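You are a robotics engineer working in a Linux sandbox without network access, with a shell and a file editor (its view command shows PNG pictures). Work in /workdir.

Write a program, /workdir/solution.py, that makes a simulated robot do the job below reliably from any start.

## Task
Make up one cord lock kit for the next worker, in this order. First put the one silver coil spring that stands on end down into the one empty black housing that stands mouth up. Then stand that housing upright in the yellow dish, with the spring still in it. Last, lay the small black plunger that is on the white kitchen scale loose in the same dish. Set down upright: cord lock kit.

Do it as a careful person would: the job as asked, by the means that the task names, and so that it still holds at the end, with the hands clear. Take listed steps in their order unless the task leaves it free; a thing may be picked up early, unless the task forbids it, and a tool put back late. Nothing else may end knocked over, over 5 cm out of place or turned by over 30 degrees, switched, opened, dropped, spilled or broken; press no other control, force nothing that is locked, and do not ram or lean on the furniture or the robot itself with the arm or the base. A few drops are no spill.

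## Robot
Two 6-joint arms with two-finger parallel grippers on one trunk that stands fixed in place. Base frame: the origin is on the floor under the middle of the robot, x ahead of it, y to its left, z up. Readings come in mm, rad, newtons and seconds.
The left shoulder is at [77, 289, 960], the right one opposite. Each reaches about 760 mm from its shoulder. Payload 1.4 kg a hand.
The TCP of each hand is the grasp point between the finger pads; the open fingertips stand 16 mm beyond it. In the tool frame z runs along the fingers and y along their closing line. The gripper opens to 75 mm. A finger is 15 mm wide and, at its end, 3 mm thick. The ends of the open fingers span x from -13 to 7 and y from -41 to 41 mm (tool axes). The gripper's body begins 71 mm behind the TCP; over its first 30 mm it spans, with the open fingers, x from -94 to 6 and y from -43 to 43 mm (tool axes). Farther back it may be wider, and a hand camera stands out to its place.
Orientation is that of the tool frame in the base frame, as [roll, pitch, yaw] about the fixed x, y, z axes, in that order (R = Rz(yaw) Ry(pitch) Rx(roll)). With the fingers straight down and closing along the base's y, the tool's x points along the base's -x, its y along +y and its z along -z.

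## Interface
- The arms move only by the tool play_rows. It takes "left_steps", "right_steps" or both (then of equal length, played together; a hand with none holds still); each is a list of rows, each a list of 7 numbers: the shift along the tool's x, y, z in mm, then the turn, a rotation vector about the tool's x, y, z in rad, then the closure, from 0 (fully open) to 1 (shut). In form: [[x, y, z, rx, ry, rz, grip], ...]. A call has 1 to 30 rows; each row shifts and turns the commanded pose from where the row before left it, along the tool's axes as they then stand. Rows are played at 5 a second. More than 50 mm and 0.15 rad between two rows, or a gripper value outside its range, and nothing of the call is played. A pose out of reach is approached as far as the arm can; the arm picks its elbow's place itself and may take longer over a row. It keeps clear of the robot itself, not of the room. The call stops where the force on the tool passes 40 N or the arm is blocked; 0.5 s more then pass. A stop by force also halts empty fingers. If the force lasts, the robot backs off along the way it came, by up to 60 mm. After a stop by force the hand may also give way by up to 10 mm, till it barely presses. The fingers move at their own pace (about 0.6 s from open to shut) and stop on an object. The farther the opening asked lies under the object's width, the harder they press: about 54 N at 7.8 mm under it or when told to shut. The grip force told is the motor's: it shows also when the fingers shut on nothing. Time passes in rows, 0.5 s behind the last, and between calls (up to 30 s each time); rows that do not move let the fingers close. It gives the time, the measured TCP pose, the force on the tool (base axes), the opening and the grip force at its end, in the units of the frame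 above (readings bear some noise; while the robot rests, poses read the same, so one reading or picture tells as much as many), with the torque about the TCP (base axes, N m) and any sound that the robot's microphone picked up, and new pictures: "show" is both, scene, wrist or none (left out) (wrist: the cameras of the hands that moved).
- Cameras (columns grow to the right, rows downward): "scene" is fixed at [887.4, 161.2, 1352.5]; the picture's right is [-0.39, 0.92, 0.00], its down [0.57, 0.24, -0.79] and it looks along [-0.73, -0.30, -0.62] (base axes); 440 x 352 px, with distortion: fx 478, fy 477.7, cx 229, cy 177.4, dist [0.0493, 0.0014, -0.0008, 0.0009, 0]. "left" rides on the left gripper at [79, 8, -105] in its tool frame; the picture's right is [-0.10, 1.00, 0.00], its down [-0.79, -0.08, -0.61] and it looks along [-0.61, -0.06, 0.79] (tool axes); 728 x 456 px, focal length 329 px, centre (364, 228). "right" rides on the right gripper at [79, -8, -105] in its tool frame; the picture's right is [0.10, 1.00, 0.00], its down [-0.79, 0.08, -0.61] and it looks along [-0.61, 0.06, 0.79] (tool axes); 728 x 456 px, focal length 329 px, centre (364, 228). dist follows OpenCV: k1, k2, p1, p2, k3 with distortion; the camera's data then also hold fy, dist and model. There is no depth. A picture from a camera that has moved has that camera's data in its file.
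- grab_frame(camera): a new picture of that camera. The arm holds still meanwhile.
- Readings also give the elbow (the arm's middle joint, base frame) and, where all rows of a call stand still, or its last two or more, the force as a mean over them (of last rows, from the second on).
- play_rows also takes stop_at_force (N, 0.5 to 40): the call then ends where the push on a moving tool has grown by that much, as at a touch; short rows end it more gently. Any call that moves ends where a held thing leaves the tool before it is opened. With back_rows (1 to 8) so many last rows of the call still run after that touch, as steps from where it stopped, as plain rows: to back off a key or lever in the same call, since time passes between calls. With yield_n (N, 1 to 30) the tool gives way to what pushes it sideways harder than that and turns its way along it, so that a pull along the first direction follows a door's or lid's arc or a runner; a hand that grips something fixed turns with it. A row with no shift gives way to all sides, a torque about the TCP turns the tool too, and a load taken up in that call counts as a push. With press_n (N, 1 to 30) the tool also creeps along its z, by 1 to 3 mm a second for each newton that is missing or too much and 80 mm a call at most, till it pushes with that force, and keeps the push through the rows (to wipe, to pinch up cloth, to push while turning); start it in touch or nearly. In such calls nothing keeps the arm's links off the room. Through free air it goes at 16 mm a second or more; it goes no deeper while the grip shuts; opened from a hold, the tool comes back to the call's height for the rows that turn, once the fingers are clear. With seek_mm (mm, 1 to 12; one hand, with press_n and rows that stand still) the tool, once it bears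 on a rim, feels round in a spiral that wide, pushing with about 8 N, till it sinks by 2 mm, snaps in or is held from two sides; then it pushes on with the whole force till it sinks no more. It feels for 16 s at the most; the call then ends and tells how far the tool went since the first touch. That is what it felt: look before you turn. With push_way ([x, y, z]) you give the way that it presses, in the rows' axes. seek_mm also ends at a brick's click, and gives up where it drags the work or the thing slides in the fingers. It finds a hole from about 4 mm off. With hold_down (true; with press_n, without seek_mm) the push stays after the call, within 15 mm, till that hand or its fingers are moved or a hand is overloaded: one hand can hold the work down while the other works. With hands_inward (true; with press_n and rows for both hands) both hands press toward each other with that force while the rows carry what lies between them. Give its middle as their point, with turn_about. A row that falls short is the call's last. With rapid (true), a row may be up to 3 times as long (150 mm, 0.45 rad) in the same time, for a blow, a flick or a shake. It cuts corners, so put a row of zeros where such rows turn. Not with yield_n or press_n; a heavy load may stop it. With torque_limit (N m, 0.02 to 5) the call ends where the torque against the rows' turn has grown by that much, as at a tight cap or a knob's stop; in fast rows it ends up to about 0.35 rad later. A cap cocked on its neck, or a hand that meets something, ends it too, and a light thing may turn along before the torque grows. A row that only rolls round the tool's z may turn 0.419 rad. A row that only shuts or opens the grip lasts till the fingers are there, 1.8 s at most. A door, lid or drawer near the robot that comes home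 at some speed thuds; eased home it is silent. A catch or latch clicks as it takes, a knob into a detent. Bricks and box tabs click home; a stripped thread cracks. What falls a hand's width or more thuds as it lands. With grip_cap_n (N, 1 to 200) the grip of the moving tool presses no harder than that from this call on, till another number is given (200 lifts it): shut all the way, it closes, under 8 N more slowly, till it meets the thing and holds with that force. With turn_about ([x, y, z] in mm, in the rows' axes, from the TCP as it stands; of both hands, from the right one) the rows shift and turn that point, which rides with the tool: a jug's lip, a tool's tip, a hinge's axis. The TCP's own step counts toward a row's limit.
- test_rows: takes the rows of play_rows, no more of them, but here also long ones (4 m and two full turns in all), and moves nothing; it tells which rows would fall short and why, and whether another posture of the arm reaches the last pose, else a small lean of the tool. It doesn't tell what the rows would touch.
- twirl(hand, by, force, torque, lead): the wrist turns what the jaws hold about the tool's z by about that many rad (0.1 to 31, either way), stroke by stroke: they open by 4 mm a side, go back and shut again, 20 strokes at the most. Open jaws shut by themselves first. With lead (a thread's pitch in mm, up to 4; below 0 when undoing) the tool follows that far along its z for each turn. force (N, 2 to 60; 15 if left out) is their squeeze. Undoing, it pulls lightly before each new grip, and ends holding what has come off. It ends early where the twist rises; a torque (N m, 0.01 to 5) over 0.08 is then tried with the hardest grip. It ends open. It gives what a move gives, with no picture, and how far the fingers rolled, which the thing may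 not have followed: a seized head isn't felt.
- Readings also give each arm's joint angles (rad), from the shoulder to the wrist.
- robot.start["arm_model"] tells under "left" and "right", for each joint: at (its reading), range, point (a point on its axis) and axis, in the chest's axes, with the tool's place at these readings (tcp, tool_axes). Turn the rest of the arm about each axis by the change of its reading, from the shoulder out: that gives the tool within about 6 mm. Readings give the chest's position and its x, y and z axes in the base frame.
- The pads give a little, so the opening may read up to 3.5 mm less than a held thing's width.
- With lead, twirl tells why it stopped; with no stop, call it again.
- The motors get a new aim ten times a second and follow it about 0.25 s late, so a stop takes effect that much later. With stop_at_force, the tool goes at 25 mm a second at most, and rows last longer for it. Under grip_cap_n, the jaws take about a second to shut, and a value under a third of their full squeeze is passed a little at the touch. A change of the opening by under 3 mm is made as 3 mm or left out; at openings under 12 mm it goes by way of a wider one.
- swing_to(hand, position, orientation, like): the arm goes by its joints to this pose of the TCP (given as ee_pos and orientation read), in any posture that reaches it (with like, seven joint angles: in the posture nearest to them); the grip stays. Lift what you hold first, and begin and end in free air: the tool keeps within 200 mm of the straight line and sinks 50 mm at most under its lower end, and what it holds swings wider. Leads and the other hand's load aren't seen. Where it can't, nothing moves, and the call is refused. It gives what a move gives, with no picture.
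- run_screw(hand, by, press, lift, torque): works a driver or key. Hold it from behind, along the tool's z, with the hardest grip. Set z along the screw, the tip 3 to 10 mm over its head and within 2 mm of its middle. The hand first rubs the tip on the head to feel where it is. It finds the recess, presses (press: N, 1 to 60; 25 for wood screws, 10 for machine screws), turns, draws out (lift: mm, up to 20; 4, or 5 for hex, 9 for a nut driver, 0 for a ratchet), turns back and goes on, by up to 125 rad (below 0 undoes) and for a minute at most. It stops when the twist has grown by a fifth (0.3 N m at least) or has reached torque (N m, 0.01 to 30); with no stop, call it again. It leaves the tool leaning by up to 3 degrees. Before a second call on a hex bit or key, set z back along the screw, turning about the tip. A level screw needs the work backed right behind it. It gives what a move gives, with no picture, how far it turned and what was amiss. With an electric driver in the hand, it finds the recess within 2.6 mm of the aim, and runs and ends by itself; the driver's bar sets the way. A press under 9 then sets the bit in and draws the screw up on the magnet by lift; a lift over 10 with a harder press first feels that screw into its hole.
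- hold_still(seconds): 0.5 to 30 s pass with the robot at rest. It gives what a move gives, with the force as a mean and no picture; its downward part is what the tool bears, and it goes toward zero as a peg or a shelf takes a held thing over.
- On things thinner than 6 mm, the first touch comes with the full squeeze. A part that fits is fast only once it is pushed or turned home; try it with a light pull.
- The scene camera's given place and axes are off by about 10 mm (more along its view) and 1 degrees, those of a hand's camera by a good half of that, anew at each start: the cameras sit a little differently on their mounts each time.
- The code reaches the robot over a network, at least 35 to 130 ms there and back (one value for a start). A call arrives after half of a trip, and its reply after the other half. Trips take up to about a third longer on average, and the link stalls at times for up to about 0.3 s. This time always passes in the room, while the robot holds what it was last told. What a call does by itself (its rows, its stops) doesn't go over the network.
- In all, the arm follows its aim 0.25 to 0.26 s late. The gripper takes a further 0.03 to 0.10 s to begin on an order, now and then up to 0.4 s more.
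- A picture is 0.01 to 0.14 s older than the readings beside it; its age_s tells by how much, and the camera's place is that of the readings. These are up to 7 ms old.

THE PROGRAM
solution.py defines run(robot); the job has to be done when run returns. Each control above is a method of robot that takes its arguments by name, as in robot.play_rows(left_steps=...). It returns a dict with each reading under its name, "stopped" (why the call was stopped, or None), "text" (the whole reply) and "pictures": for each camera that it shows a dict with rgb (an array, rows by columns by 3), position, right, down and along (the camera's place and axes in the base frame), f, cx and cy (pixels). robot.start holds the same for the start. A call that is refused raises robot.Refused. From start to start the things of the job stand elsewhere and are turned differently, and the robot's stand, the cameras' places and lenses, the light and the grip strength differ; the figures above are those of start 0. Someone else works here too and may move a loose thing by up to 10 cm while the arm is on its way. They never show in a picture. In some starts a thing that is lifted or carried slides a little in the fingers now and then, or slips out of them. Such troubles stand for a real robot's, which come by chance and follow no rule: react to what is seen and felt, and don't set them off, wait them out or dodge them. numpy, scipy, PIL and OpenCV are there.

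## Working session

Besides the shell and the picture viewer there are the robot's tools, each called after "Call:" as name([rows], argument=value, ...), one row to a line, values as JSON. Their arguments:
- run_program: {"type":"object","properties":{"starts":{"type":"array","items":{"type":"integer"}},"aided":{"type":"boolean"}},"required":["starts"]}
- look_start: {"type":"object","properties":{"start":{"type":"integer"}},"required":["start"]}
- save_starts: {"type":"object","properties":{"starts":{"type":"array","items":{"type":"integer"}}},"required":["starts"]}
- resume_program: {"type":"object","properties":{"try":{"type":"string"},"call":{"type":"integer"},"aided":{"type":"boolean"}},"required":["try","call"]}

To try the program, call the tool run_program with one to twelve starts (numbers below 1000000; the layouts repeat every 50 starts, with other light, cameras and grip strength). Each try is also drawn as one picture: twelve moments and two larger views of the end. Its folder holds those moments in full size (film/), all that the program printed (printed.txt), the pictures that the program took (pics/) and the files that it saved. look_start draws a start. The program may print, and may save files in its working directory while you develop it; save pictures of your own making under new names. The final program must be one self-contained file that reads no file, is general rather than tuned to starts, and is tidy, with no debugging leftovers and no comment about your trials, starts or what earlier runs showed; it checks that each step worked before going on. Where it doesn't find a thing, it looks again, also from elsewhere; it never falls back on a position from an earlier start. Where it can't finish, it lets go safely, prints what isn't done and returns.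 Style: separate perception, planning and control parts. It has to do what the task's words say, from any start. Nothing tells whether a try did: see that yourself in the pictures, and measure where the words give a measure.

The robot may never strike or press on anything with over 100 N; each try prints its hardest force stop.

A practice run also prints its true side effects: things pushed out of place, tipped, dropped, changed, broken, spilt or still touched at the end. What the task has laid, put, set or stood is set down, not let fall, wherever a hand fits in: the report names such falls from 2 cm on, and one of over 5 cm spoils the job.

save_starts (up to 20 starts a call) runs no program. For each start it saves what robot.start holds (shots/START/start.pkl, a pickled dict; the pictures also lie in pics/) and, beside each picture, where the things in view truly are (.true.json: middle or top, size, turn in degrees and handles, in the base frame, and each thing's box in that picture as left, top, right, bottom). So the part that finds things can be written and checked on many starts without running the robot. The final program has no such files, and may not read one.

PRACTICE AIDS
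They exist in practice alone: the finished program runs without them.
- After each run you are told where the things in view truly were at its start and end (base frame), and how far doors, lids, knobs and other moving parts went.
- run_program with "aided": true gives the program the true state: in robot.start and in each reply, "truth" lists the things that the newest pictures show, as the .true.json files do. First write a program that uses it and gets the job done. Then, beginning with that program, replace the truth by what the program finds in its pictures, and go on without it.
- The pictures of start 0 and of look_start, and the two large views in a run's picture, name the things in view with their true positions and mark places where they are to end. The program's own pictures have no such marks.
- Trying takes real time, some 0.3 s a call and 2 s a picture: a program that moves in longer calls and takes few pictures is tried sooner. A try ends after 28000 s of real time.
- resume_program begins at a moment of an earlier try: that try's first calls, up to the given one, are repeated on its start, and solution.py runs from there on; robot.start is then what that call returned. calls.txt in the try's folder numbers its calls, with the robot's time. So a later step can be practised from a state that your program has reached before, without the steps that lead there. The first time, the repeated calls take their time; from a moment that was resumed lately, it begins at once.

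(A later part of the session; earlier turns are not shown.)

```bash
cd /workdir && ls && wc -l src/*.py && cat src/a_geom.py src/b_see.py
```

```text
all.pkl
build.py
cal0.pkl
cal26.pkl
cal8.pkl
calfit.py
calfit2.py
calfit3.py
crops.py
d1.py
d2.py
d3.py
d4.py
d5.py
dev_tail.py
ds
dsl.py
e1.py
e2.py
ed.py
exp_base.py
fingers.pkl
fingfit.py
fingfit2.py
h_new.py
hv.pkl
kin.py
lg.sh
lib.py
lin.pkl
m.png
m1.png
mkds.py
mkexp.py
mont.py
moves.pkl
pics
r31.pkl
rect.py
replay.py
runs
scalefit.py
shots
sol_015.py
sol_016.py
sol_017.py
solution.py
src
start0
summ.py
t1.py
t10.py
t11.py
t12.py
t13.py
t14.py
t15.py
t16.py
t17.py
t18.py
t19.py
t2.py
t20.py
t21.py
t22.py
t23.py
t24.py
t25.py
t26.py
t27.py
t28.py
t29.py
t3.py
t30.py
t31.py
t32.py
t33.py
t34.py
t35.py
t36.py
t37.py
t38.py
t39.py
t4.py
t40.py
t41.py
t42.py
t43.py
t5.py
t6.py
t7.py
t8.py
t9.py
tab.py
vw.py
  108 src/a_geom.py
  235 src/b2_things.py
  321 src/b_see.py
  166 src/c_world.py
  220 src/d_plan.py
  162 src/e_arm.py
  451 src/f_job.py
 1663 total
import cv2
import numpy as np
from scipy.ndimage import map_coordinates
from scipy.spatial.transform import Rotation

UP = np.array([0.0, 0.0, 1.0])
HANDS = ("right", "left")


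def unit(v):
    return v / np.linalg.norm(v, axis=-1, keepdims=True)


def turn(rotvec):
    return cv2.Rodrigues(np.asarray(rotvec, float))[0]


def rotvec(R):
    return Rotation.from_matrix(R).as_rotvec()


def wrap(angle, period=2 * np.pi):
    return (angle + period / 2) % period - period / 2


def heading(yaw):
    return np.array([np.cos(yaw), np.sin(yaw), 0.0])


def tool_axes(yaw, pitch=0.0):
    """Fingers down, leaning forward by pitch toward the heading yaw; they close level."""
    return turn(yaw * UP) @ turn([0, -pitch, 0]) @ np.diag([-1.0, 1.0, -1.0])


class Kinematics:
    """The six moving joints of one arm."""

    JOINTS = [0, 1, 3, 4, 5, 6]
    LINK_KG = (0.0, 1.4, 1.0, 0.45, 0.4, 0.7)

    def __init__(self, start, hand):
        model = start["arm_model"][hand]
        self.at, self.range, self.point, axis = (
            np.array(model[key], float)[self.JOINTS] for key in ("at", "range", "point", "axis"))
        self.axis = unit(axis)
        self.tcp = np.array(model["tcp"], float)
        self.axes = Rotation.from_matrix(np.array(model["tool_axes"]).T).as_matrix()
        self.chest = np.array(start["chest position"], float)
        self.shoulder = self.chest + self.point[0]

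    def chain(self, q):
        """The tool's pose, and each joint's axis and place."""
        R, t, axes, points = np.eye(3), self.chest, [], []
        for axis, point, change in zip(self.axis, self.point, q - self.at):
            axes.append(R @ axis)
            points.append(R @ point + t)
            R = R @ turn(axis * change)
            t = points[-1] - R @ point
        return R @ self.tcp + t, R @ self.axes, np.array(axes), np.array(points)

    def forward(self, q):
        return self.chain(q)[:2]

    def jacobian(self, q):
        p, _, axes, points = self.chain(q)
        return np.vstack([np.cross(axes, p - points).T, axes.T])

    def gravity(self, q):
        """Rough torque of the arm's own weight at each joint, in N m."""
        p, _, axes, points = self.chain(q)
        middles = (points + np.vstack([points[1:], p])) / 2
        weights = -9.81e-3 * np.array(self.LINK_KG)[:, None] * UP
        return np.array([axes[j] @ np.cross(middles[j:] - points[j], weights[j:]).sum(0)
                         for j in range(6)])

    def inverse(self, p, R, q, margin=0.0, bend=0.0):
        """Joints nearest to the pose within the limits, and by how many mm they miss it."""
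        low, high = self.range[:, 0] + margin, self.range[:, 1] - margin
        low[2] = STRAIGHT_ELBOW + bend
        weight = np.array([1, 1, 1, 150, 150, 150.0])
        q = np.clip(q, low, high)
        for _ in range(60):
            here, axes = self.forward(q)
            miss = np.r_[p - here, rotvec(R @ axes.T)] * weight
            J = self.jacobian(q) * weight[:, None]
            push = J.T @ miss
            J[:, ((q <= low) & (push < 0)) | ((q >= high) & (push > 0))] = 0
            step = np.linalg.solve(J.T @ J + 4 * np.eye(6), J.T @ miss)
            if np.abs(step).max() < 1e-6:
                break
            q = np.clip(q + step * min(1, 0.3 / np.abs(step).max()), low, high)
        return q, np.linalg.norm(miss)

    def bearing(self, p):
        """The heading from the shoulder to a point."""
        return np.arctan2(p[1] - self.shoulder[1], p[0] - self.shoulder[0])

    def distance(self, p):
        return np.hypot(p[0] - self.shoulder[0], p[1] - self.shoulder[1])

    def posture(self, p, R, margin=0.1, bend=0.35):
        """Joints for the pose with room to spare, or None."""
        first = self.at[0] + self.axis[0, 2] * wrap(self.bearing(p) - self.bearing(self.chest + self.point[2]))
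        q, miss = self.inverse(p, R, np.array([first, 0.6, 1.4, 0.8, 1.57, 0.0]), margin, bend)
        return q if miss < 0.2 else None


STRAIGHT_ELBOW = 0.24


# ---------------------------------------------------------------- perception: shapes

def ring(radius, z, count=32):
    angles = np.arange(count) * 2 * np.pi / count
    return np.c_[radius * np.cos(angles), radius * np.sin(angles), np.full(count, float(z))]


def plate(length, width, z, corner=0.0):
    """The edge of a level rectangle, its length along x, with round corners."""
    arc = ring(1.0, 0.0, 24) @ turn([0, 0, np.pi / 24]).T
    return arc * corner + np.sign(arc) * [length / 2 - corner, width / 2 - corner, 0] + z * UP


SCALE_SIZE, SCALE_TOP, SCALE_KEY = (220.0, 170.0), 18.0, (86.0, 55.0)
DISH_RADIUS, DISH_RIM, DISH_FLOOR = 60.0, 37.0, 7.0
SPRING_WIDTH, SPRING_LENGTH = 6.0, 17.0
HOUSING_TOP, MOUTH_SIZE = 24.0, (11.0, 7.0)
PLUNGER_LENGTH, PLUNGER_WIDTH, PLUNGER_HEIGHT = 16.0, 11.0, 6.0
TIP = 16.0

SHAPES = {
    "scale": np.vstack([plate(*SCALE_SIZE, z, 20.0) for z in (17.6, 12.3)]),
    "dish": np.vstack([ring(59.2, 36.3, 48), ring(50.3, 14.0, 48), ring(34.0, 0.0, 48)]),
    "spring": np.vstack([ring(SPRING_WIDTH / 2, z, 16) for z in (0.3, SPRING_LENGTH - 0.3)]),
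    "housing": plate(*MOUTH_SIZE, HOUSING_TOP),
    "plunger": np.vstack([plate(PLUNGER_LENGTH, PLUNGER_WIDTH, z, 1.0) for z in (0.2, PLUNGER_HEIGHT - 0.2)]
                         + [[[PLUNGER_LENGTH / 2 + 3, y, z] for y in (-1.5, 1.5) for z in (1.5, 4.5)]]),
}
HOUSING_BODY = np.vstack([plate(11.5, 10.0, 0.0, 2.5), plate(18.0, 11.5, 6.3, 3.5),
                          plate(17.5, 11.4, 19.3, 3.5), plate(13.6, 9.9, HOUSING_TOP, 2.4)])
# One finger in the tool frame; y counts outward from its pad.
FINGER_END = np.array([[6.0, 0.15, 16], [6.0, 2.83, 16], [-4.9, 0.15, 16],
                       [6.3, 6.2, -4], [6.3, 0.15, -4], [-22.4, 0.15, -4]])
FINGER_ROOT = np.array([[6.0, 31, -68], [6.0, 27, -45], [6.0, 0, -68], [-52.0, 0, -68]])


def finger(points, side, opening):
    return (points + [0, opening / 2, 0]) * [1, side, 1]


# ---------------------------------------------------------------- perception: pictures

class Camera:
    def __init__(self, p, R, f, centre):
        self.p, self.R, self.f, self.centre = p, R, f, centre

    def project(self, X):
        c = (X - self.p) @ self.R
        return self.centre + self.f * c[..., :2] / np.maximum(c[..., 2:], 1e-3)

    def ray(self, uv):
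        xy = (np.asarray(uv) - self.centre) / self.f
        return unit(np.concatenate([xy, np.ones_like(xy[..., :1])], -1) @ self.R.T)

    def on_level(self, uv, z):
        ray = self.ray(uv)
        return self.p + ray * (z - self.p[2]) / np.minimum(ray[..., 2:], -1e-3)

    def pixels_per_mm(self, X):
        return self.f / max((X - self.p) @ self.R[:, 2], 1e-3)

    def slope(self, X, normals):
        """How far each point's image moves along its normal per mm that the point moves."""
        c = (X - self.p) @ self.R
        along = -(normals * c[:, :2]).sum(1) / c[:, 2]
        return (np.c_[normals, along] * self.f / c[:, 2:]) @ self.R.T


def sample(image, uv, outside=np.nan):
    """Image values at pixel coordinates, in which the first pixel's middle is (0.5, 0.5)."""
    return map_coordinates(image, [uv[..., 1] - 0.5, uv[..., 0] - 0.5], np.float32, order=1, cval=outside)


def blur(image, sigma):
    return cv2.GaussianBlur(image, (0, 0), sigma)


def disc(radius):
    size = 2 * int(round(radius)) + 1
    return cv2.getStructuringElement(cv2.MORPH_ELLIPSE, (size, size))


def fill_hull(mask, uv, value=1):
    hull = cv2.convexHull(np.clip(uv, -2000, 2000).astype(np.float32))
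    cv2.fillConvexPoly(mask, np.round((hull - 0.5) * 16).astype(np.int32), value, shift=4)


def outline(camera, points, count):
    """Points spread along the outline of a convex body, and its outward normals in the picture."""
    corners = points[cv2.convexHull(camera.project(points).astype(np.float32), returnPoints=False)[:, 0]]
    following = np.roll(corners, -1, 0)
    sides = camera.project(following) - camera.project(corners)
    lengths = np.linalg.norm(sides, axis=1)
    ends = np.cumsum(lengths)
    places = (np.arange(count) + 0.5) * ends[-1] / count
    k = np.searchsorted(ends, places)
    back = ((ends[k] - places) / lengths[k])[:, None]
    return following[k] + (corners[k] - following[k]) * back, unit(sides[k] @ [[0, -1], [1, 0]])


def snap(image, uv, normals, reach):
    """Where the image falls outward by the largest share near each point, and the size of that fall."""
    steps = np.arange(-reach - 2, reach + 2.01, 0.25)
    lines = uv[:, None] + normals[:, None] * steps[:, None]
    across = (normals @ [[0, 1], [-1, 0]])[:, None] * 0.7
    profile = sum(sample(image, lines + k * across) for k in (-1, 0, 1)) / 3
    fall = np.nan_to_num(profile[:, :-4] - profile[:, 4:])
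    steps = steps[2:-2]
    share = fall / (np.nan_to_num(profile[:, 2:-2]) + 15) * (np.abs(steps) <= reach)
    near = np.abs(steps - steps[share.argmax(1)][:, None]) <= 1.0
    peak = (fall * near).argmax(1)
    height = fall[np.arange(len(uv)), peak]
    weight = (np.abs(steps - steps[peak][:, None]) <= 1.25) * (np.clip(fall - 0.4 * height[:, None], 0, None) + 1e-9)
    return uv + normals * ((weight @ steps) / weight.sum(1))[:, None], height * np.isfinite(profile).all(1)


class Edges:
    """Points of a body's outline (in its own frame), and where a picture shows them."""

    def __init__(self, points, seen, normals, share, place, axes):
        self.points, self.seen, self.normals = points, seen, normals
        self.share, self.place, self.axes = share, place, axes
        self.roughness = 1.0

    @property
    def yaw(self):
        return np.arctan2(self.axes[1, 0], self.axes[0, 0])


def trace(camera, image, clear, shape, place, axes, freedom, reaches, contrast, count=48, keep=None, halo=0.0):
    """Move a convex shape until its outline lies on the image's edges; it is brighter inside.

    freedom is the expected shift (mm) and turn (rad); halo is how many pixels the shape spreads in the image.
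    """
    freedom, moved, swell = np.r_[freedom, 0.7], np.zeros(7), halo
    for reach in reaches:
        world, normals = outline(camera, place + shape @ axes.T, count)
        points = (world - place) @ axes
        wanted = np.ones(count, bool) if keep is None else keep(points)
        seen, fall = snap(image, camera.project(world) + swell * normals, normals, reach)
        wanted &= sample(clear, camera.project(world), 0) > 0.5
        good = wanted & (fall > contrast) & (sample(clear, seen, 0) > 0.5)
        if good.sum() < 6:
            return None
        points, seen, normals = points[good], seen[good], normals[good]
        for _ in range(4):
            world = place + points @ axes.T
            error = ((camera.project(world) - seen) * normals).sum(1) + swell
            slope = camera.slope(world, normals)
            J = np.c_[slope, np.cross(world - place, slope), np.ones(len(slope))] * freedom
            weight = 1 / (1 + (error / (0.25 * reach)) ** 2) / (0.3 * reach) ** 2
            step = -np.linalg.solve(J.T @ (J * weight[:, None]) + np.eye(7), J.T @ (weight * error) + moved)
            moved += step
            step *= freedom
            place, axes, swell = place + step[:3], turn(step[3:6]) @ axes, swell + step[6]
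    good = np.abs(error) < max(1.0, reach / 2)
    if good.sum() < 6:
        return None
    return Edges(points[good], (seen - halo * normals)[good], normals[good], good.sum() / wanted.sum(), place, axes)


class View:
    """One picture with its camera, and the part of it that the gripper leaves clear."""

    def __init__(self, picture):
        self.rgb = np.asarray(picture["rgb"], np.float32)
        self.f, self.centre = picture["f"], np.array([picture["cx"], picture["cy"]], float)
        if picture.get("dist") is not None:
            lens = np.array([[self.f, 0, self.centre[0]], [0, picture["fy"], self.centre[1]], [0, 0, 1]])
            self.rgb = cv2.undistort(self.rgb, lens, np.array(picture["dist"], float))
        axes = np.array([picture["right"], picture["down"], picture["along"]], float).T
        self.camera = Camera(np.array(picture["position"], float), Rotation.from_matrix(axes).as_matrix(),
                             self.f, self.centre)
        self.grey = self.rgb.mean(2)
        self.clear = np.ones_like(self.grey)

    def yellowness(self):
        red, green, blue = cv2.split(blur(self.rgb, 0.6))
        return (np.minimum(red, green) - blue - 0.6 * np.abs(red - green)) / (red + 40)

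    def plan(self, middle, half, step):
        """A square grid on the level of middle, its rows along x, and the grid's pixels."""
        ticks = np.arange(-half, half + step / 2, step)
        grid = middle + np.stack(np.meshgrid(ticks, ticks, [0.0], indexing="ij"), -1)[:, :, 0]
        return grid, self.camera.project(grid)

    def shows(self, X, margin=0):
        """Whether a point and margin pixels around it are in the picture and clear of the gripper."""
        around = self.camera.project(X) + margin * ring(1.0, 0, 8)[:, :2]
        return bool((sample(self.clear, around, 0) > 0.5).all())


class HandView(View):
    """A picture of a hand's camera, with the arm's state and what was found in it."""

    def __init__(self, picture, hand, opening):
        super().__init__(picture)
        self.hand, self.opening = hand, opening
        self.joints = self.torque = self.tool = self.tool_camera = None
        self.play = np.zeros(6)
        self.sightings, self.finger_edges = [], []

    def mask_gripper(self, margin):
        mask = np.zeros(self.grey.shape, np.uint8)
        for side in (-1, 1):
            for part in (FINGER_END, np.vstack([FINGER_END[3:], FINGER_ROOT])):
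                fill_hull(mask, self.tool_camera.project(finger(part, side, self.opening)))
        mask[int(self.tool_camera.project(FINGER_ROOT[2])[1]) - 8:] = 1
        self.clear = 1 - cv2.dilate(mask, disc(margin)).astype(np.float32)


def inside_plate(size, corner, yaw, half, step):
    """For each cell of a plan grid, its depth in mm inside a turned rounded rectangle."""
    ticks = np.arange(-half, half + step / 2, step)
    cells = np.stack(np.meshgrid(ticks, ticks, indexing="ij"), -1) @ turn(yaw * UP)[:2, :2]
    beyond = np.abs(cells) - np.array(size) / 2 + corner
    return corner - np.linalg.norm(np.maximum(beyond, 0), axis=-1) - np.minimum(beyond.max(-1), 0)


# ---------------------------------------------------------------- perception: the things

SLIDE = (20, 20, 1e-6, 1e-6, 1e-6, 1e-6)
SLIDE_AND_TURN = (20, 20, 1e-6, 1e-6, 1e-6, 0.3)
LOOSE = (30, 30, 15, 0.06, 0.06, 0.15)


def find_fingers(view, within):
    """The outlines of the fingers' ends where they stand against something white."""
    camera, found = view.tool_camera, []
    ground = cv2.dilate(view.grey, disc(6))
    lit = (ground > 0.6 * np.percentile(view.grey, 97)).astype(np.float32)
    shade = view.grey / (ground + 1)
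    white = np.where(lit > 0, shade, 0.3).astype(np.float32)
    for side in (-1, 1):
        shape = finger(FINGER_END, side, view.opening)
        column, row = camera.project(shape[0]).astype(int)
        mask = np.zeros(white.shape, np.uint8)
        fill_hull(mask, camera.project(shape))
        part = np.s_[row - 6:row + 20, column - 20:column + 21]
        inner, outer = mask[part], (cv2.dilate(mask, disc(4)) - mask)[part]
        scores = cv2.matchTemplate(white[row - 6 - within:row + 20 + within, column - 20 - within:column + 21 + within],
                                   (outer / outer.sum() - inner / inner.sum()).astype(np.float32), cv2.TM_CCORR)
        _, score, _, best = cv2.minMaxLoc(scores)
        if score < 0.35:
            continue
        shift = camera.R[:, :2] @ (np.array(best) - within) / camera.pixels_per_mm(shape[0])
        edges = trace(camera, 400 - 100 * shade, cv2.erode(lit, disc(2)), shape, shift, np.eye(3),
                      (3, 3, 3, 0.01, 0.01, 0.01), (3, 2, 2), 12, 140, lambda points: points[:, 2] > 2)
        if edges is not None and edges.share > 0.85 and len(edges.points) >= 35:
            found.append(edges)
    return found


def locate_scale(view, table, guess=None):
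    """Roughly where a white rounded rectangle of the scale's size lies: its place and yaw."""
    middle, half, yaws = np.array([500.0, 0.0]), 500, np.arange(0, np.pi, np.pi / 36)
    if guess is not None:
        middle, half, yaws = guess[:2], 260, [guess[2]]
    grid, uv = view.plan(np.r_[middle, table + SCALE_TOP], half, 5)
    known = sample(view.clear, uv, 0) > 0.5
    values = sample(view.rgb.min(2), uv, 0)
    if known.sum() < 500:
        return None
    level = (np.percentile(values[known], 20) + np.percentile(values[known], 98)) / 2
    signs = (np.where(values > level, 1, -1) * known).astype(np.float32)
    best = (0.3, None)
    for yaw in yaws:
        depth = inside_plate(SCALE_SIZE, 20, yaw, 170, 5)
        inner, outer = (cv2.filter2D(signs, -1, (part / part.sum()).astype(np.float32), borderType=cv2.BORDER_CONSTANT)
                        for part in (depth > 0, (depth <= 0) & (depth > -25)))
        score = inner - np.maximum(outer + 0.6, 0)
        k = np.unravel_index(score.argmax(), score.shape)
        if score[k] > best[0]:
            best = (score[k], np.r_[grid[k][:2], yaw])
    return best[1]


def along_scale_side(points):
    return (np.abs(points[:, :2]) < np.array(SCALE_SIZE) / 2 - 25).any(1)


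def trace_scale(view, table, pose):
    """The scale's outline, from a rough place and yaw."""
    white = view.rgb.min(2)
    place, axes = np.r_[pose[:2], table], turn(pose[2] * UP)
    unmarked = cv2.morphologyEx(white, cv2.MORPH_CLOSE, disc(8))
    for image, reaches, keep in ((unmarked, (24, 16, 10, 8), None), (white, (8, 6, 3, 2, 2), along_scale_side)):
        edges = trace(view.camera, image, view.clear, SHAPES["scale"], place, axes, LOOSE, reaches, 8, 170, keep)
        if edges is None:
            return None
        place, axes = edges.place, edges.axes
    return edges if edges.share > 0.88 and len(edges.points) >= 40 else None


def find_scale(view, table, pose):
    edges = trace_scale(view, table, pose)
    if edges is None:
        pose = locate_scale(view, table, pose)
        edges = None if pose is None else trace_scale(view, table, pose)
    return edges


def find_dish(view, table, guess=None):
    """The outline of the dish: near a guessed place, or else round one of the yellow blobs."""
    yellow, places = view.yellowness(), [] if guess is None else [guess]
    mask = cv2.morphologyEx(((yellow > 0.2) & (view.clear > 0.5)).astype(np.uint8), cv2.MORPH_OPEN, disc(2))
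    _, _, stats, middles = cv2.connectedComponentsWithStats(mask)
    for k in 1 + np.argsort(-stats[1:, cv2.CC_STAT_AREA])[:3]:
        place = view.camera.on_level(middles[k], table + 25) - 25 * UP
        if stats[k, cv2.CC_STAT_AREA] > 0.3 * (DISH_RADIUS * view.camera.pixels_per_mm(place)) ** 2 > 60:
            places.append(place)
    for place in places:
        size = min(DISH_RADIUS * view.camera.pixels_per_mm(place), 160)
        edges = trace(view.camera, 100 + 100 * np.clip(yellow, -0.05, 0.3), view.clear, SHAPES["dish"], place, np.eye(3),
                      (30, 30, 4, 0.01, 0.01, 1e-6), (0.5 * size, 0.3 * size, 12, 6, 4, 4), 4, 90,
                      lambda points: points[:, 2] > 10, 1.8)
        if edges is not None and edges.share > 0.65 and len(edges.points) >= 27:
            return edges
    return None
```

```bash
cd /workdir && cat src/b2_things.py src/c_world.py
```

```text
def spots(view, table, bright):
    """Places of small bright or dark things that stand alone on the table, likeliest first."""
    step, height = 2.0, SPRING_LENGTH / 2 if bright else HOUSING_TOP * 0.7
    grid, uv = view.plan(np.array([450.0, 0.0, table + height]), 450, step)
    known = (sample(view.clear, uv, 0) > 0.5) & ((grid - view.camera.p) @ view.camera.R[:, 2] > 30)
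    sharpness = view.camera.f / np.linalg.norm(grid - view.camera.p, axis=-1) ** 2 * (view.camera.p[2] - table)
    known &= sharpness > 0.25
    values = np.log(sample(blur(view.rgb.min(2) if bright else view.rgb.max(2), 0.6), uv, 0) + 8)
    ground = cv2.medianBlur((45 * values).astype(np.uint8), 31).astype(np.float32) / 45
    excess = (values - ground) * known
    strength = blur(excess if bright else -excess, (2.0 if bright else 3.5) / step)
    peaks = (strength == cv2.dilate(strength, disc(15 / step))) & (strength > 0.12) & known
    found = []
    for k in zip(*np.nonzero(peaks)):
        place = grid[k] - height * UP
        score = min(strength[k], prominence(view, place, bright))
        if score > 0.25:
            found.append((score, place))
    return sorted(found, key=lambda spot: -spot[0])


def prominence(view, place, bright):
    """By how much a small thing is brighter, or darker, than all of the table round it."""
    radius, height = (9, SPRING_LENGTH) if bright else (20, HOUSING_TOP)
    points, normals = outline(view.camera, place + np.vstack([ring(radius, 0, 16), ring(radius, height, 16)]), 32)
    gaps = np.array([1.0, 3.0, 6.0])[:, None, None] * max(view.camera.pixels_per_mm(place), 0.7)
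    around = view.camera.project(points) + gaps * normals
    clear = sample(view.clear, around)
    if np.isnan(clear).mean() > 0.05 or (clear > 0.5).mean() < 0.6:
        return 0.0
    own = view.camera.project(place + np.vstack([ring(radius / 5, z * height, 8) for z in (0.3, 0.5, 0.7)]))
    own, around = (np.log(np.stack([sample(view.rgb[..., c], uv, 0) for c in range(3)], -1) + 8)
                   for uv in (own, around[clear > 0.5]))
    ground = np.median(around, 0)
    if ground.max() > np.log(190) or np.ptp(ground) > 0.45:
        return 0.0
    own, around = (colours.min(1) if bright else -colours.max(1) for colours in (own, around))
    return np.percentile(own, 65) - 2 * np.percentile(around, 90) + np.median(around)


def window(middle, half, zoom=4):
    """The pixel coordinates of a finely sampled square of the picture."""
    ticks = np.arange(-half, half, 1 / zoom)
    return middle + np.stack(np.meshgrid(ticks, ticks), -1)


def nearest_blob(mask, uv, middle, bridge):
    """The pixels of the blob nearest to middle; gaps up to bridge samples wide don't split it."""
    if not mask.any():
        return None
    _, labels = cv2.connectedComponents(cv2.dilate(mask.astype(np.uint8), disc(bridge / 2)))
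    labels = labels * mask
    areas = np.bincount(labels.ravel())
    areas[0] = 0
    distance = np.where(areas[labels] > 0.3 * areas.max(), np.linalg.norm(uv - middle, axis=-1), np.inf)
    return uv[labels == labels.flat[distance.argmin()]]


def enclose(camera, pixels, shape, place, axes, freedom, clear=None, halo=0.0):
    """Move a convex shape until it just encloses the pixels: by how many mm it misses, and its outline."""
    normals = ring(1.0, 0, 24)[:, :2]
    seen = pixels[(pixels @ normals.T).argmax(0)]
    if clear is not None:
        free = sample(clear, seen + 1.5 * normals, 0) > 0.5
        if free.sum() < 18:
            return np.inf, None
        normals, seen = normals[free], seen[free]
    freedom, moved = np.r_[freedom, 0.7], np.zeros(7)
    swell = halo
    for _ in range(8):
        points = shape[(camera.project(place + shape @ axes.T) @ normals.T).argmax(0)]
        world = place + points @ axes.T
        error = ((camera.project(world) - seen) * normals).sum(1) + swell
        slope = camera.slope(world, normals)
        J = np.c_[slope, np.cross(world - place, slope), np.ones(len(slope))] * freedom
        step = -np.linalg.solve(J.T @ J + np.eye(7), J.T @ error + moved)
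        moved += step
        step *= freedom
        place, axes, swell = place + step[:3], turn(step[3:6]) @ axes, swell + step[6]
    miss = np.sqrt(np.mean(error ** 2) + 0.25 * (swell - halo) ** 2) / camera.pixels_per_mm(place)
    return miss, Edges(points, seen, normals, 1.0, place, axes)


def glints(view, middle, half, pixels_per_mm, held=False):
    """The cluster of thin bright marks nearest to middle, which is how coiled wire shows."""
    uv, probe, white = window(middle, half), disc(max(2 * pixels_per_mm, 3)), view.rgb.min(2)
    marks = sample(cv2.morphologyEx(white, cv2.MORPH_TOPHAT, probe.max(1, keepdims=True) if held else probe), uv, 0)
    ground, top = np.median(marks), np.percentile(marks, 99.3)
    if top < 3 * ground + 15:
        return None
    marked = marks > ground + 0.35 * (top - ground)
    if held:
        marked &= sample(white, uv, 0) > 0.6 * np.percentile(sample(white, uv, 0)[marked], 90)
    return nearest_blob(marked, uv, middle, 4 * 2.5 * pixels_per_mm)


def find_spring(view, place):
    """The outline of a spring that stands near a place."""
    camera, middle = view.camera, place + SPRING_LENGTH / 2 * UP
    size = camera.pixels_per_mm(middle)
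    pixels = glints(view, camera.project(middle), 20 * size, size)
    if pixels is None:
        return None
    place = camera.on_level(pixels.mean(0), middle[2]) - SPRING_LENGTH / 2 * UP
    miss, edges = enclose(camera, pixels, SHAPES["spring"], place, np.eye(3), SLIDE, view.clear)
    view.dbg = miss
    return edges if miss < 0.6 + 0.5 / size else None


def edge_field(view, middle, half, zoom):
    """The direction of the colour edges in a window, as vectors of twice their angle, at most 1 long."""
    uv = window(middle, half, zoom)
    patch = np.stack([sample(channel, uv, 0) for channel in cv2.split(np.log(blur(view.rgb, 0.5) + 12))], -1)
    known = sample(cv2.erode(view.clear, disc(1)), uv, 0) > 0.5
    dx, dy = cv2.Sobel(patch, -1, 1, 0), cv2.Sobel(patch, -1, 0, 1)
    xx, yy, xy = (blur((a * b).sum(2), 0.5 * zoom) * known for a, b in ((dx, dx), (dy, dy), (dx, dy)))
    grain = np.median((xx + yy)[known]) if known.any() else 0.0
    return (np.stack([xx - yy, 2 * xy], -1) / (xx + yy + 4 * grain + 1e-6)[..., None]).astype(np.float32)


def match_housing(view, place, yaws, within, zoom=2):
    """The score, place and yaw at which the outlines of a housing and of its mouth lie best along edges."""
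    camera, top = view.camera, place + HOUSING_TOP * UP
    middle, size = camera.project((place + top) / 2), camera.pixels_per_mm(top)
    half, reach = int(20 * size) + 2, int(within * size) + 1
    field, best = edge_field(view, middle, half + reach, zoom), (0.0, place, 0.0)
    for yaw in yaws:
        score = 1.0
        for shape, count in ((HOUSING_BODY, 80), (SHAPES["housing"], 40)):
            points, normals = outline(camera, place + shape @ turn(yaw * UP).T, count)
            columns, rows = np.clip(np.round((camera.project(points) - middle + half) * zoom), 0, 2 * half * zoom - 1).T
            pattern = np.zeros((2 * half * zoom, 2 * half * zoom, 2), np.float32)
            nx, ny = normals.T
            np.add.at(pattern, (rows.astype(int), columns.astype(int)), np.c_[nx * nx - ny * ny, 2 * nx * ny] / count)
            score = score * np.sqrt(np.maximum(cv2.matchTemplate(field, pattern, cv2.TM_CCORR), 0))
        _, peak, _, at = cv2.minMaxLoc(score)
        if peak > best[0]:
            best = peak, camera.on_level(camera.project(top) + np.array(at) / zoom - reach, top[2]) - HOUSING_TOP * UP, yaw
    return best


def find_housing(view, place):
    """The edge of the mouth of a housing that stands near a place; it is rough if the spring glints in it."""
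    score, place, yaw = match_housing(view, place, np.arange(18) * np.pi / 18, 14)
    if score > 0.25:
        score, place, yaw = match_housing(view, place, yaw + np.radians(np.arange(-8, 9, 2)), 2, 3)
    view.dbg = score
    if score < 0.42:
        return None
    edges = trace_mouth(view, place, yaw, view.clear) if glint_in_mouth(view, place, yaw) < 1.2 else None
    if edges is None:
        axes = turn(yaw * UP)
        points, normals = outline(view.camera, place + SHAPES["housing"] @ axes.T, 24)
        edges = Edges((points - place) @ axes, view.camera.project(points), normals, 1.0, place, axes)
        edges.roughness = 3.0
    return edges


def trace_mouth(view, place, yaw, clear):
    reach = max(1.0, 0.7 * view.camera.pixels_per_mm(place))
    edges = trace(view.camera, 1000 - view.grey, clear, SHAPES["housing"], place, turn(yaw * UP),
                  SLIDE_AND_TURN, (reach, reach, 1.0), 3, 44, along_mouth_side)
    return edges if edges is not None and edges.share > 0.7 else None


def along_mouth_side(points):
    return (np.abs(points[:, :2]) < np.array(MOUTH_SIZE) / 2 - 1).any(1)


def find_upright(view, name, place, within):
    """The spring or the housing: at a place, or else at a likely spot within some mm of it."""
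    find = find_spring if name == "spring" else find_housing
    edges = find(view, place) if view.shows(place + 15 * UP) else None
    if edges is None and within:
        near = [spot for _, spot in spots(view, place[2], name == "spring") if np.linalg.norm(spot - place) < within]
        edges = next(filter(None, (find(view, spot) for spot in near[:4])), None)
    return edges


def dark_marks(view, place, within, avoid):
    """Places of the plunger-sized dark marks near a place, strongest first, but none near those to avoid."""
    step, lift = 1.5, PLUNGER_HEIGHT / 2 * UP
    grid, uv = view.plan(place + lift, within + 20, step)
    values = np.log(sample(view.rgb.max(2), uv, 0) + 8)
    strength = blur(cv2.morphologyEx(values, cv2.MORPH_BLACKHAT, disc(13 / step)), 3.5 / step)
    peaks = (strength == cv2.dilate(strength, disc(9 / step))) & (strength > 0.2) & (sample(view.clear, uv, 0) > 0.5)
    peaks &= np.linalg.norm(grid - place - lift, axis=-1) < within
    for point in avoid:
        peaks &= np.linalg.norm(grid - view.camera.on_level(view.camera.project(point), grid[0, 0, 2]), axis=-1) > 13
    return grid[peaks][np.argsort(-strength[peaks])] - lift


def find_plunger(view, place, within, avoid):
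    """The dark mark near a place that best has the plunger's outline."""
    fits = [outline_plunger(view, mark) for mark in dark_marks(view, place, within, avoid)[:4]]
    miss, edges = min(fits, key=lambda fit: fit[0], default=(np.inf, None))
    view.dbg = miss
    return edges if miss < 1.0 else None


def outline_plunger(view, place):
    """By how many mm a plunger lying near a place misses the sharp edges there, and its outline."""
    camera = view.camera
    middle, size = camera.project(place + PLUNGER_HEIGHT / 2 * UP), camera.pixels_per_mm(place)
    uv = window(middle, 16 * size)
    smooth = blur(view.grey, 0.7)
    steepness = sample(np.hypot(cv2.Sobel(smooth, -1, 1, 0), cv2.Sobel(smooth, -1, 0, 1)) * view.clear, uv, 0)
    pixels = nearest_blob(steepness > 0.5 * np.percentile(steepness, 99.5), uv, middle, 8 * size)
    if pixels is None:
        return np.inf, None
    fits = (enclose(camera, pixels, SHAPES["plunger"], place, turn(yaw * UP), (20, 20, 1e-6, 1e-6, 1e-6, 1.0),
                    view.clear, 1.2) for yaw in np.arange(8) * np.pi / 4)
    return min(fits, key=lambda fit: fit[0])


def spring_slide(view, foot, axes):
    """How far along the fingers the held spring's foot shows from where it should be, in mm, or None."""
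    camera, middle = view.tool_camera, foot + axes[:, 2] * SPRING_LENGTH / 3
    size = camera.pixels_per_mm(middle)
    pixels = glints(view, camera.project(middle), 12 * size, size, True)
    if pixels is None:
        return None
    way = camera.project(foot + [0, 0, 0.5]) - camera.project(foot - [0, 0, 0.5])
    expected = (camera.project(foot + SHAPES["spring"] @ axes.T) @ way).max()
    return ((pixels @ way).max() - expected) / (way @ way)


def glint_in_mouth(view, place, yaw):
    """How much brighter than the housing's rim the brightest part of its inside is, as a ratio."""
    grid, uv = view.plan(place + HOUSING_TOP * UP, 9, 0.25)
    values = sample(view.rgb.min(2), uv, 0)
    beyond = (np.abs((grid - place) @ turn(yaw * UP))[..., :2] - np.array(MOUTH_SIZE) / 2).max(-1)
    return np.percentile(values[beyond < -0.3], 96) / (np.median(values[(beyond > 0.2) & (beyond < 1.4)]) + 3)


# ---------------------------------------------------------------- perception: calibration

class Thing:
    """A thing for as long as it stays in one place; level is its foot's height over the table."""

    def __init__(self, name, place, yaw, level):
        self.name, self.pose, self.level = name, np.array([place[0], place[1], yaw]), level
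        self.seen = 0


class World:
    """Fits the arms' errors and the things' places to all pictures together.

    An arm's errors are its joints' offsets, their sag under load, the shift and turn of the
    camera on its mount and how far bright things bleed in its pictures. Each picture also
    has the play that the joints had at that moment.
    """

    OFFSET, SAG, SHIFT, SPIN, BLEED = slice(0, 6), slice(6, 12), slice(12, 15), slice(15, 18), 18
    ARM_SPREAD = np.r_[[0.03] * 6, [1e-6, 0.002, 0.004, 0.02, 0.02, 1e-6], [5.0] * 3, [0.008] * 3, 0.5]
    PLAY_SPREAD = np.array([0.0025, 0.001, 0.001, 0.0015, 0.002, 0.002])
    TABLE, TABLE_SPREAD = 750.0, 3.0
    PIXEL_SPREAD = {"scale": 0.25, "dish": 1.0, "spring": 0.35, "housing": 0.2, "plunger": 0.5}

    def __init__(self, start):
        self.kinematics = {hand: Kinematics(start, hand) for hand in HANDS}
        self.errors = {hand: np.zeros(19) for hand in HANDS}
        self.mounts = {}
        for hand, kinematics in self.kinematics.items():
            p, R = kinematics.forward(kinematics.at)
            camera = View(start["pictures"][hand]).camera
            self.mounts[hand] = R.T @ (camera.p - p), R.T @ camera.R
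        self.table = self.TABLE
        self.views, self.things = [], {}

    def view(self, hand, reply, play=0.0):
        """The view that a reply holds, placed by the calibration so far."""
        view, kinematics = HandView(reply["pictures"][hand], hand, reply[hand + "_width"]), self.kinematics[hand]
        R = view.camera.R @ self.mounts[hand][1].T
        read = np.array(reply[hand + "_joint angles"])[Kinematics.JOINTS]
        view.joints = kinematics.inverse(view.camera.p - R @ self.mounts[hand][0], R, read, -0.1, -0.1)[0]
        view.torque, view.play = kinematics.gravity(view.joints), np.zeros(6) + play
        self.place_view(view)
        view.mask_gripper(5 if any(v.finger_edges for v in self.views if v.hand == hand) else 20)
        return view

    def joint_errors(self, hand, torque):
        return self.errors[hand][self.OFFSET] + self.errors[hand][self.SAG] * torque

    def place_view(self, view):
        errors, (shift, axes) = self.errors[view.hand], self.mounts[view.hand]
        q = view.joints + self.joint_errors(view.hand, view.torque) + view.play
        p, R, joint_axes, joint_points = self.kinematics[view.hand].chain(q)
        shift, axes = shift + errors[self.SHIFT], turn(errors[self.SPIN]) @ axes
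        view.tool = p, R
        view.tool_camera = Camera(shift, axes, view.f, view.centre)
        view.camera = Camera(p + R @ shift, R @ axes, view.f, view.centre)
        return joint_axes, joint_points

    def place(self, thing):
        return np.r_[thing.pose[:2], self.table + thing.level]

    def support(self, place):
        """The name of what a small thing at a place rests on, and that one's height over the table."""
        dish, scale = self.things.get("dish"), self.things.get("scale")
        if dish and np.linalg.norm(place[:2] - dish.pose[:2]) < DISH_RADIUS - 12:
            return "dish", DISH_FLOOR
        if scale and (np.abs((place[:2] - scale.pose[:2]) @ turn(scale.pose[2] * UP)[:2, :2]) < np.array(SCALE_SIZE) / 2).all():
            return "scale", SCALE_TOP
        return "table", 0.0

    def dark_things(self):
        """Places of what could be taken for the plunger: the housing, and the key in any corner of the scale."""
        scale = self.things["scale"]
        places = list(self.place(scale) + plate(*2 * np.array(SCALE_KEY), SCALE_TOP)[::6] @ turn(scale.pose[2] * UP).T)
        if "housing" in self.things:
            places += [self.place(self.things["housing"]) + z * UP for z in (4, 12, 20)]
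        return places

    def expect(self, name, place, yaw=0.0):
        """Take a thing to be at a place where it has not been seen yet."""
        self.things[name] = Thing(name, place, yaw, 0.0 if name in ("scale", "dish") else self.support(place)[1])

    def note(self, view, name, edges, tolerance):
        """Take in a sighting. One farther than tolerance from the last place starts a new place."""
        thing = self.things.get(name)
        if (thing is None or not thing.seen or np.linalg.norm(edges.place[:2] - thing.pose[:2]) > tolerance
                or name not in ("spring", "dish") and abs(wrap(edges.yaw - thing.pose[2], np.pi)) > 0.25):
            self.expect(name, edges.place, edges.yaw)
            thing = self.things[name]
        if name in ("spring", "dish"):
            edges.points = edges.points @ turn(edges.yaw * UP).T
            thing.pose[2] = 0.0
        elif abs(wrap(edges.yaw - thing.pose[2])) > np.pi / 2:
            edges.points = edges.points * [-1, -1, 1]
        thing.seen += 1
        view.sightings.append((thing, edges))

    def equations(self, view, columns, size):
        """The view's weighted pixel errors, and their slopes by the unknowns and by its play."""
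        joint_axes, joint_points = self.place_view(view)
        arm, bleed = columns[view.hand], self.errors[view.hand][self.BLEED]
        errors, slopes = [], []
        for thing, edges in [(None, edges) for edges in view.finger_edges] + view.sightings:
            J = np.zeros((len(edges.points), size + 6))
            own = J[:, arm:arm + 19]
            if thing is None:
                camera, R, X, spread = view.tool_camera, np.eye(3), edges.points, 0.15
            else:
                camera, R, spread = view.camera, view.tool[1], self.PIXEL_SPREAD[thing.name] * edges.roughness
                arms = edges.points @ turn(thing.pose[2] * UP).T
                X = self.place(thing) + arms
            error = ((camera.project(X) - edges.seen) * edges.normals).sum(1)
            slope = camera.slope(X, edges.normals)
            own[:, self.SHIFT] = -slope @ R
            own[:, self.SPIN] = -np.cross(X - camera.p, slope) @ R
            if thing is not None:
                by_joint = -np.einsum("njk,nk->nj", np.cross(joint_axes, X[:, None] - joint_points), slope)
                own[:, self.OFFSET], own[:, self.SAG], J[:, size:] = by_joint, by_joint * view.torque, by_joint
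                J[:, 0] = slope[:, 2]
                J[:, columns[thing]:columns[thing] + 2] = slope[:, :2]
                if thing.name not in ("spring", "dish"):
                    J[:, columns[thing] + 2] = np.cross(arms, slope)[:, 2]
            if thing is None or thing.name == "scale":
                own[:, self.BLEED] = -1 if thing is None else 1
                error = error + bleed * own[:, self.BLEED]
            elif thing.name != "dish":
                error, J = error - error.mean(), J - J.mean(0)
            weight = 1 / (spread * np.sqrt(len(error) / 4)) / np.sqrt(1 + np.mean(error ** 2) / (4 * spread + 1) ** 2)
            errors.append(error * weight)
            slopes.append(J * weight)
        return np.concatenate(errors), np.vstack(slopes)

    def adjust(self, view, rounds=3):
        """Add a view and fit everything anew."""
        if view.sightings or view.finger_edges:
            self.views.append(view)
        for earlier in self.views[:-1]:
            earlier.rgb = earlier.grey = earlier.clear = None
        things = list({thing: None for v in self.views for thing, _ in v.sightings})
        columns = {hand: 1 + 19 * k for k, hand in enumerate(HANDS)}
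        columns.update({thing: 39 + 3 * k for k, thing in enumerate(things)})
        size = 39 + 3 * len(things)
        firmness = 1 / np.r_[self.TABLE_SPREAD, self.ARM_SPREAD, self.ARM_SPREAD, [1e3, 1e3, 3] * len(things)] ** 2
        for _ in range(rounds):
            now = np.r_[self.table - self.TABLE, *self.errors.values(), np.zeros(size - 39)]
            H, g, plays = np.diag(firmness), firmness * now, []
            for v in self.views:
                error, J = self.equations(v, columns, size)
                shared, own = J[:, :size], J[:, size:]
                inverse = np.linalg.inv(own.T @ own + np.diag(self.PLAY_SPREAD ** -2))
                link, pull = shared.T @ own, own.T @ error + v.play / self.PLAY_SPREAD ** 2
                H += shared.T @ shared - link @ inverse @ link.T
                g += shared.T @ error - link @ inverse @ pull
                plays.append((inverse, link, pull))
            step = -np.linalg.solve(H, g)
            self.table += step[0]
            for hand in HANDS:
                self.errors[hand] += step[columns[hand]:columns[hand] + 19]
            for thing in things:
                thing.pose += step[columns[thing]:columns[thing] + 3]
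            for v, (inverse, link, pull) in zip(self.views, plays):
                v.play -= inverse @ (pull + link.T @ step)
        self.place_view(view)
```

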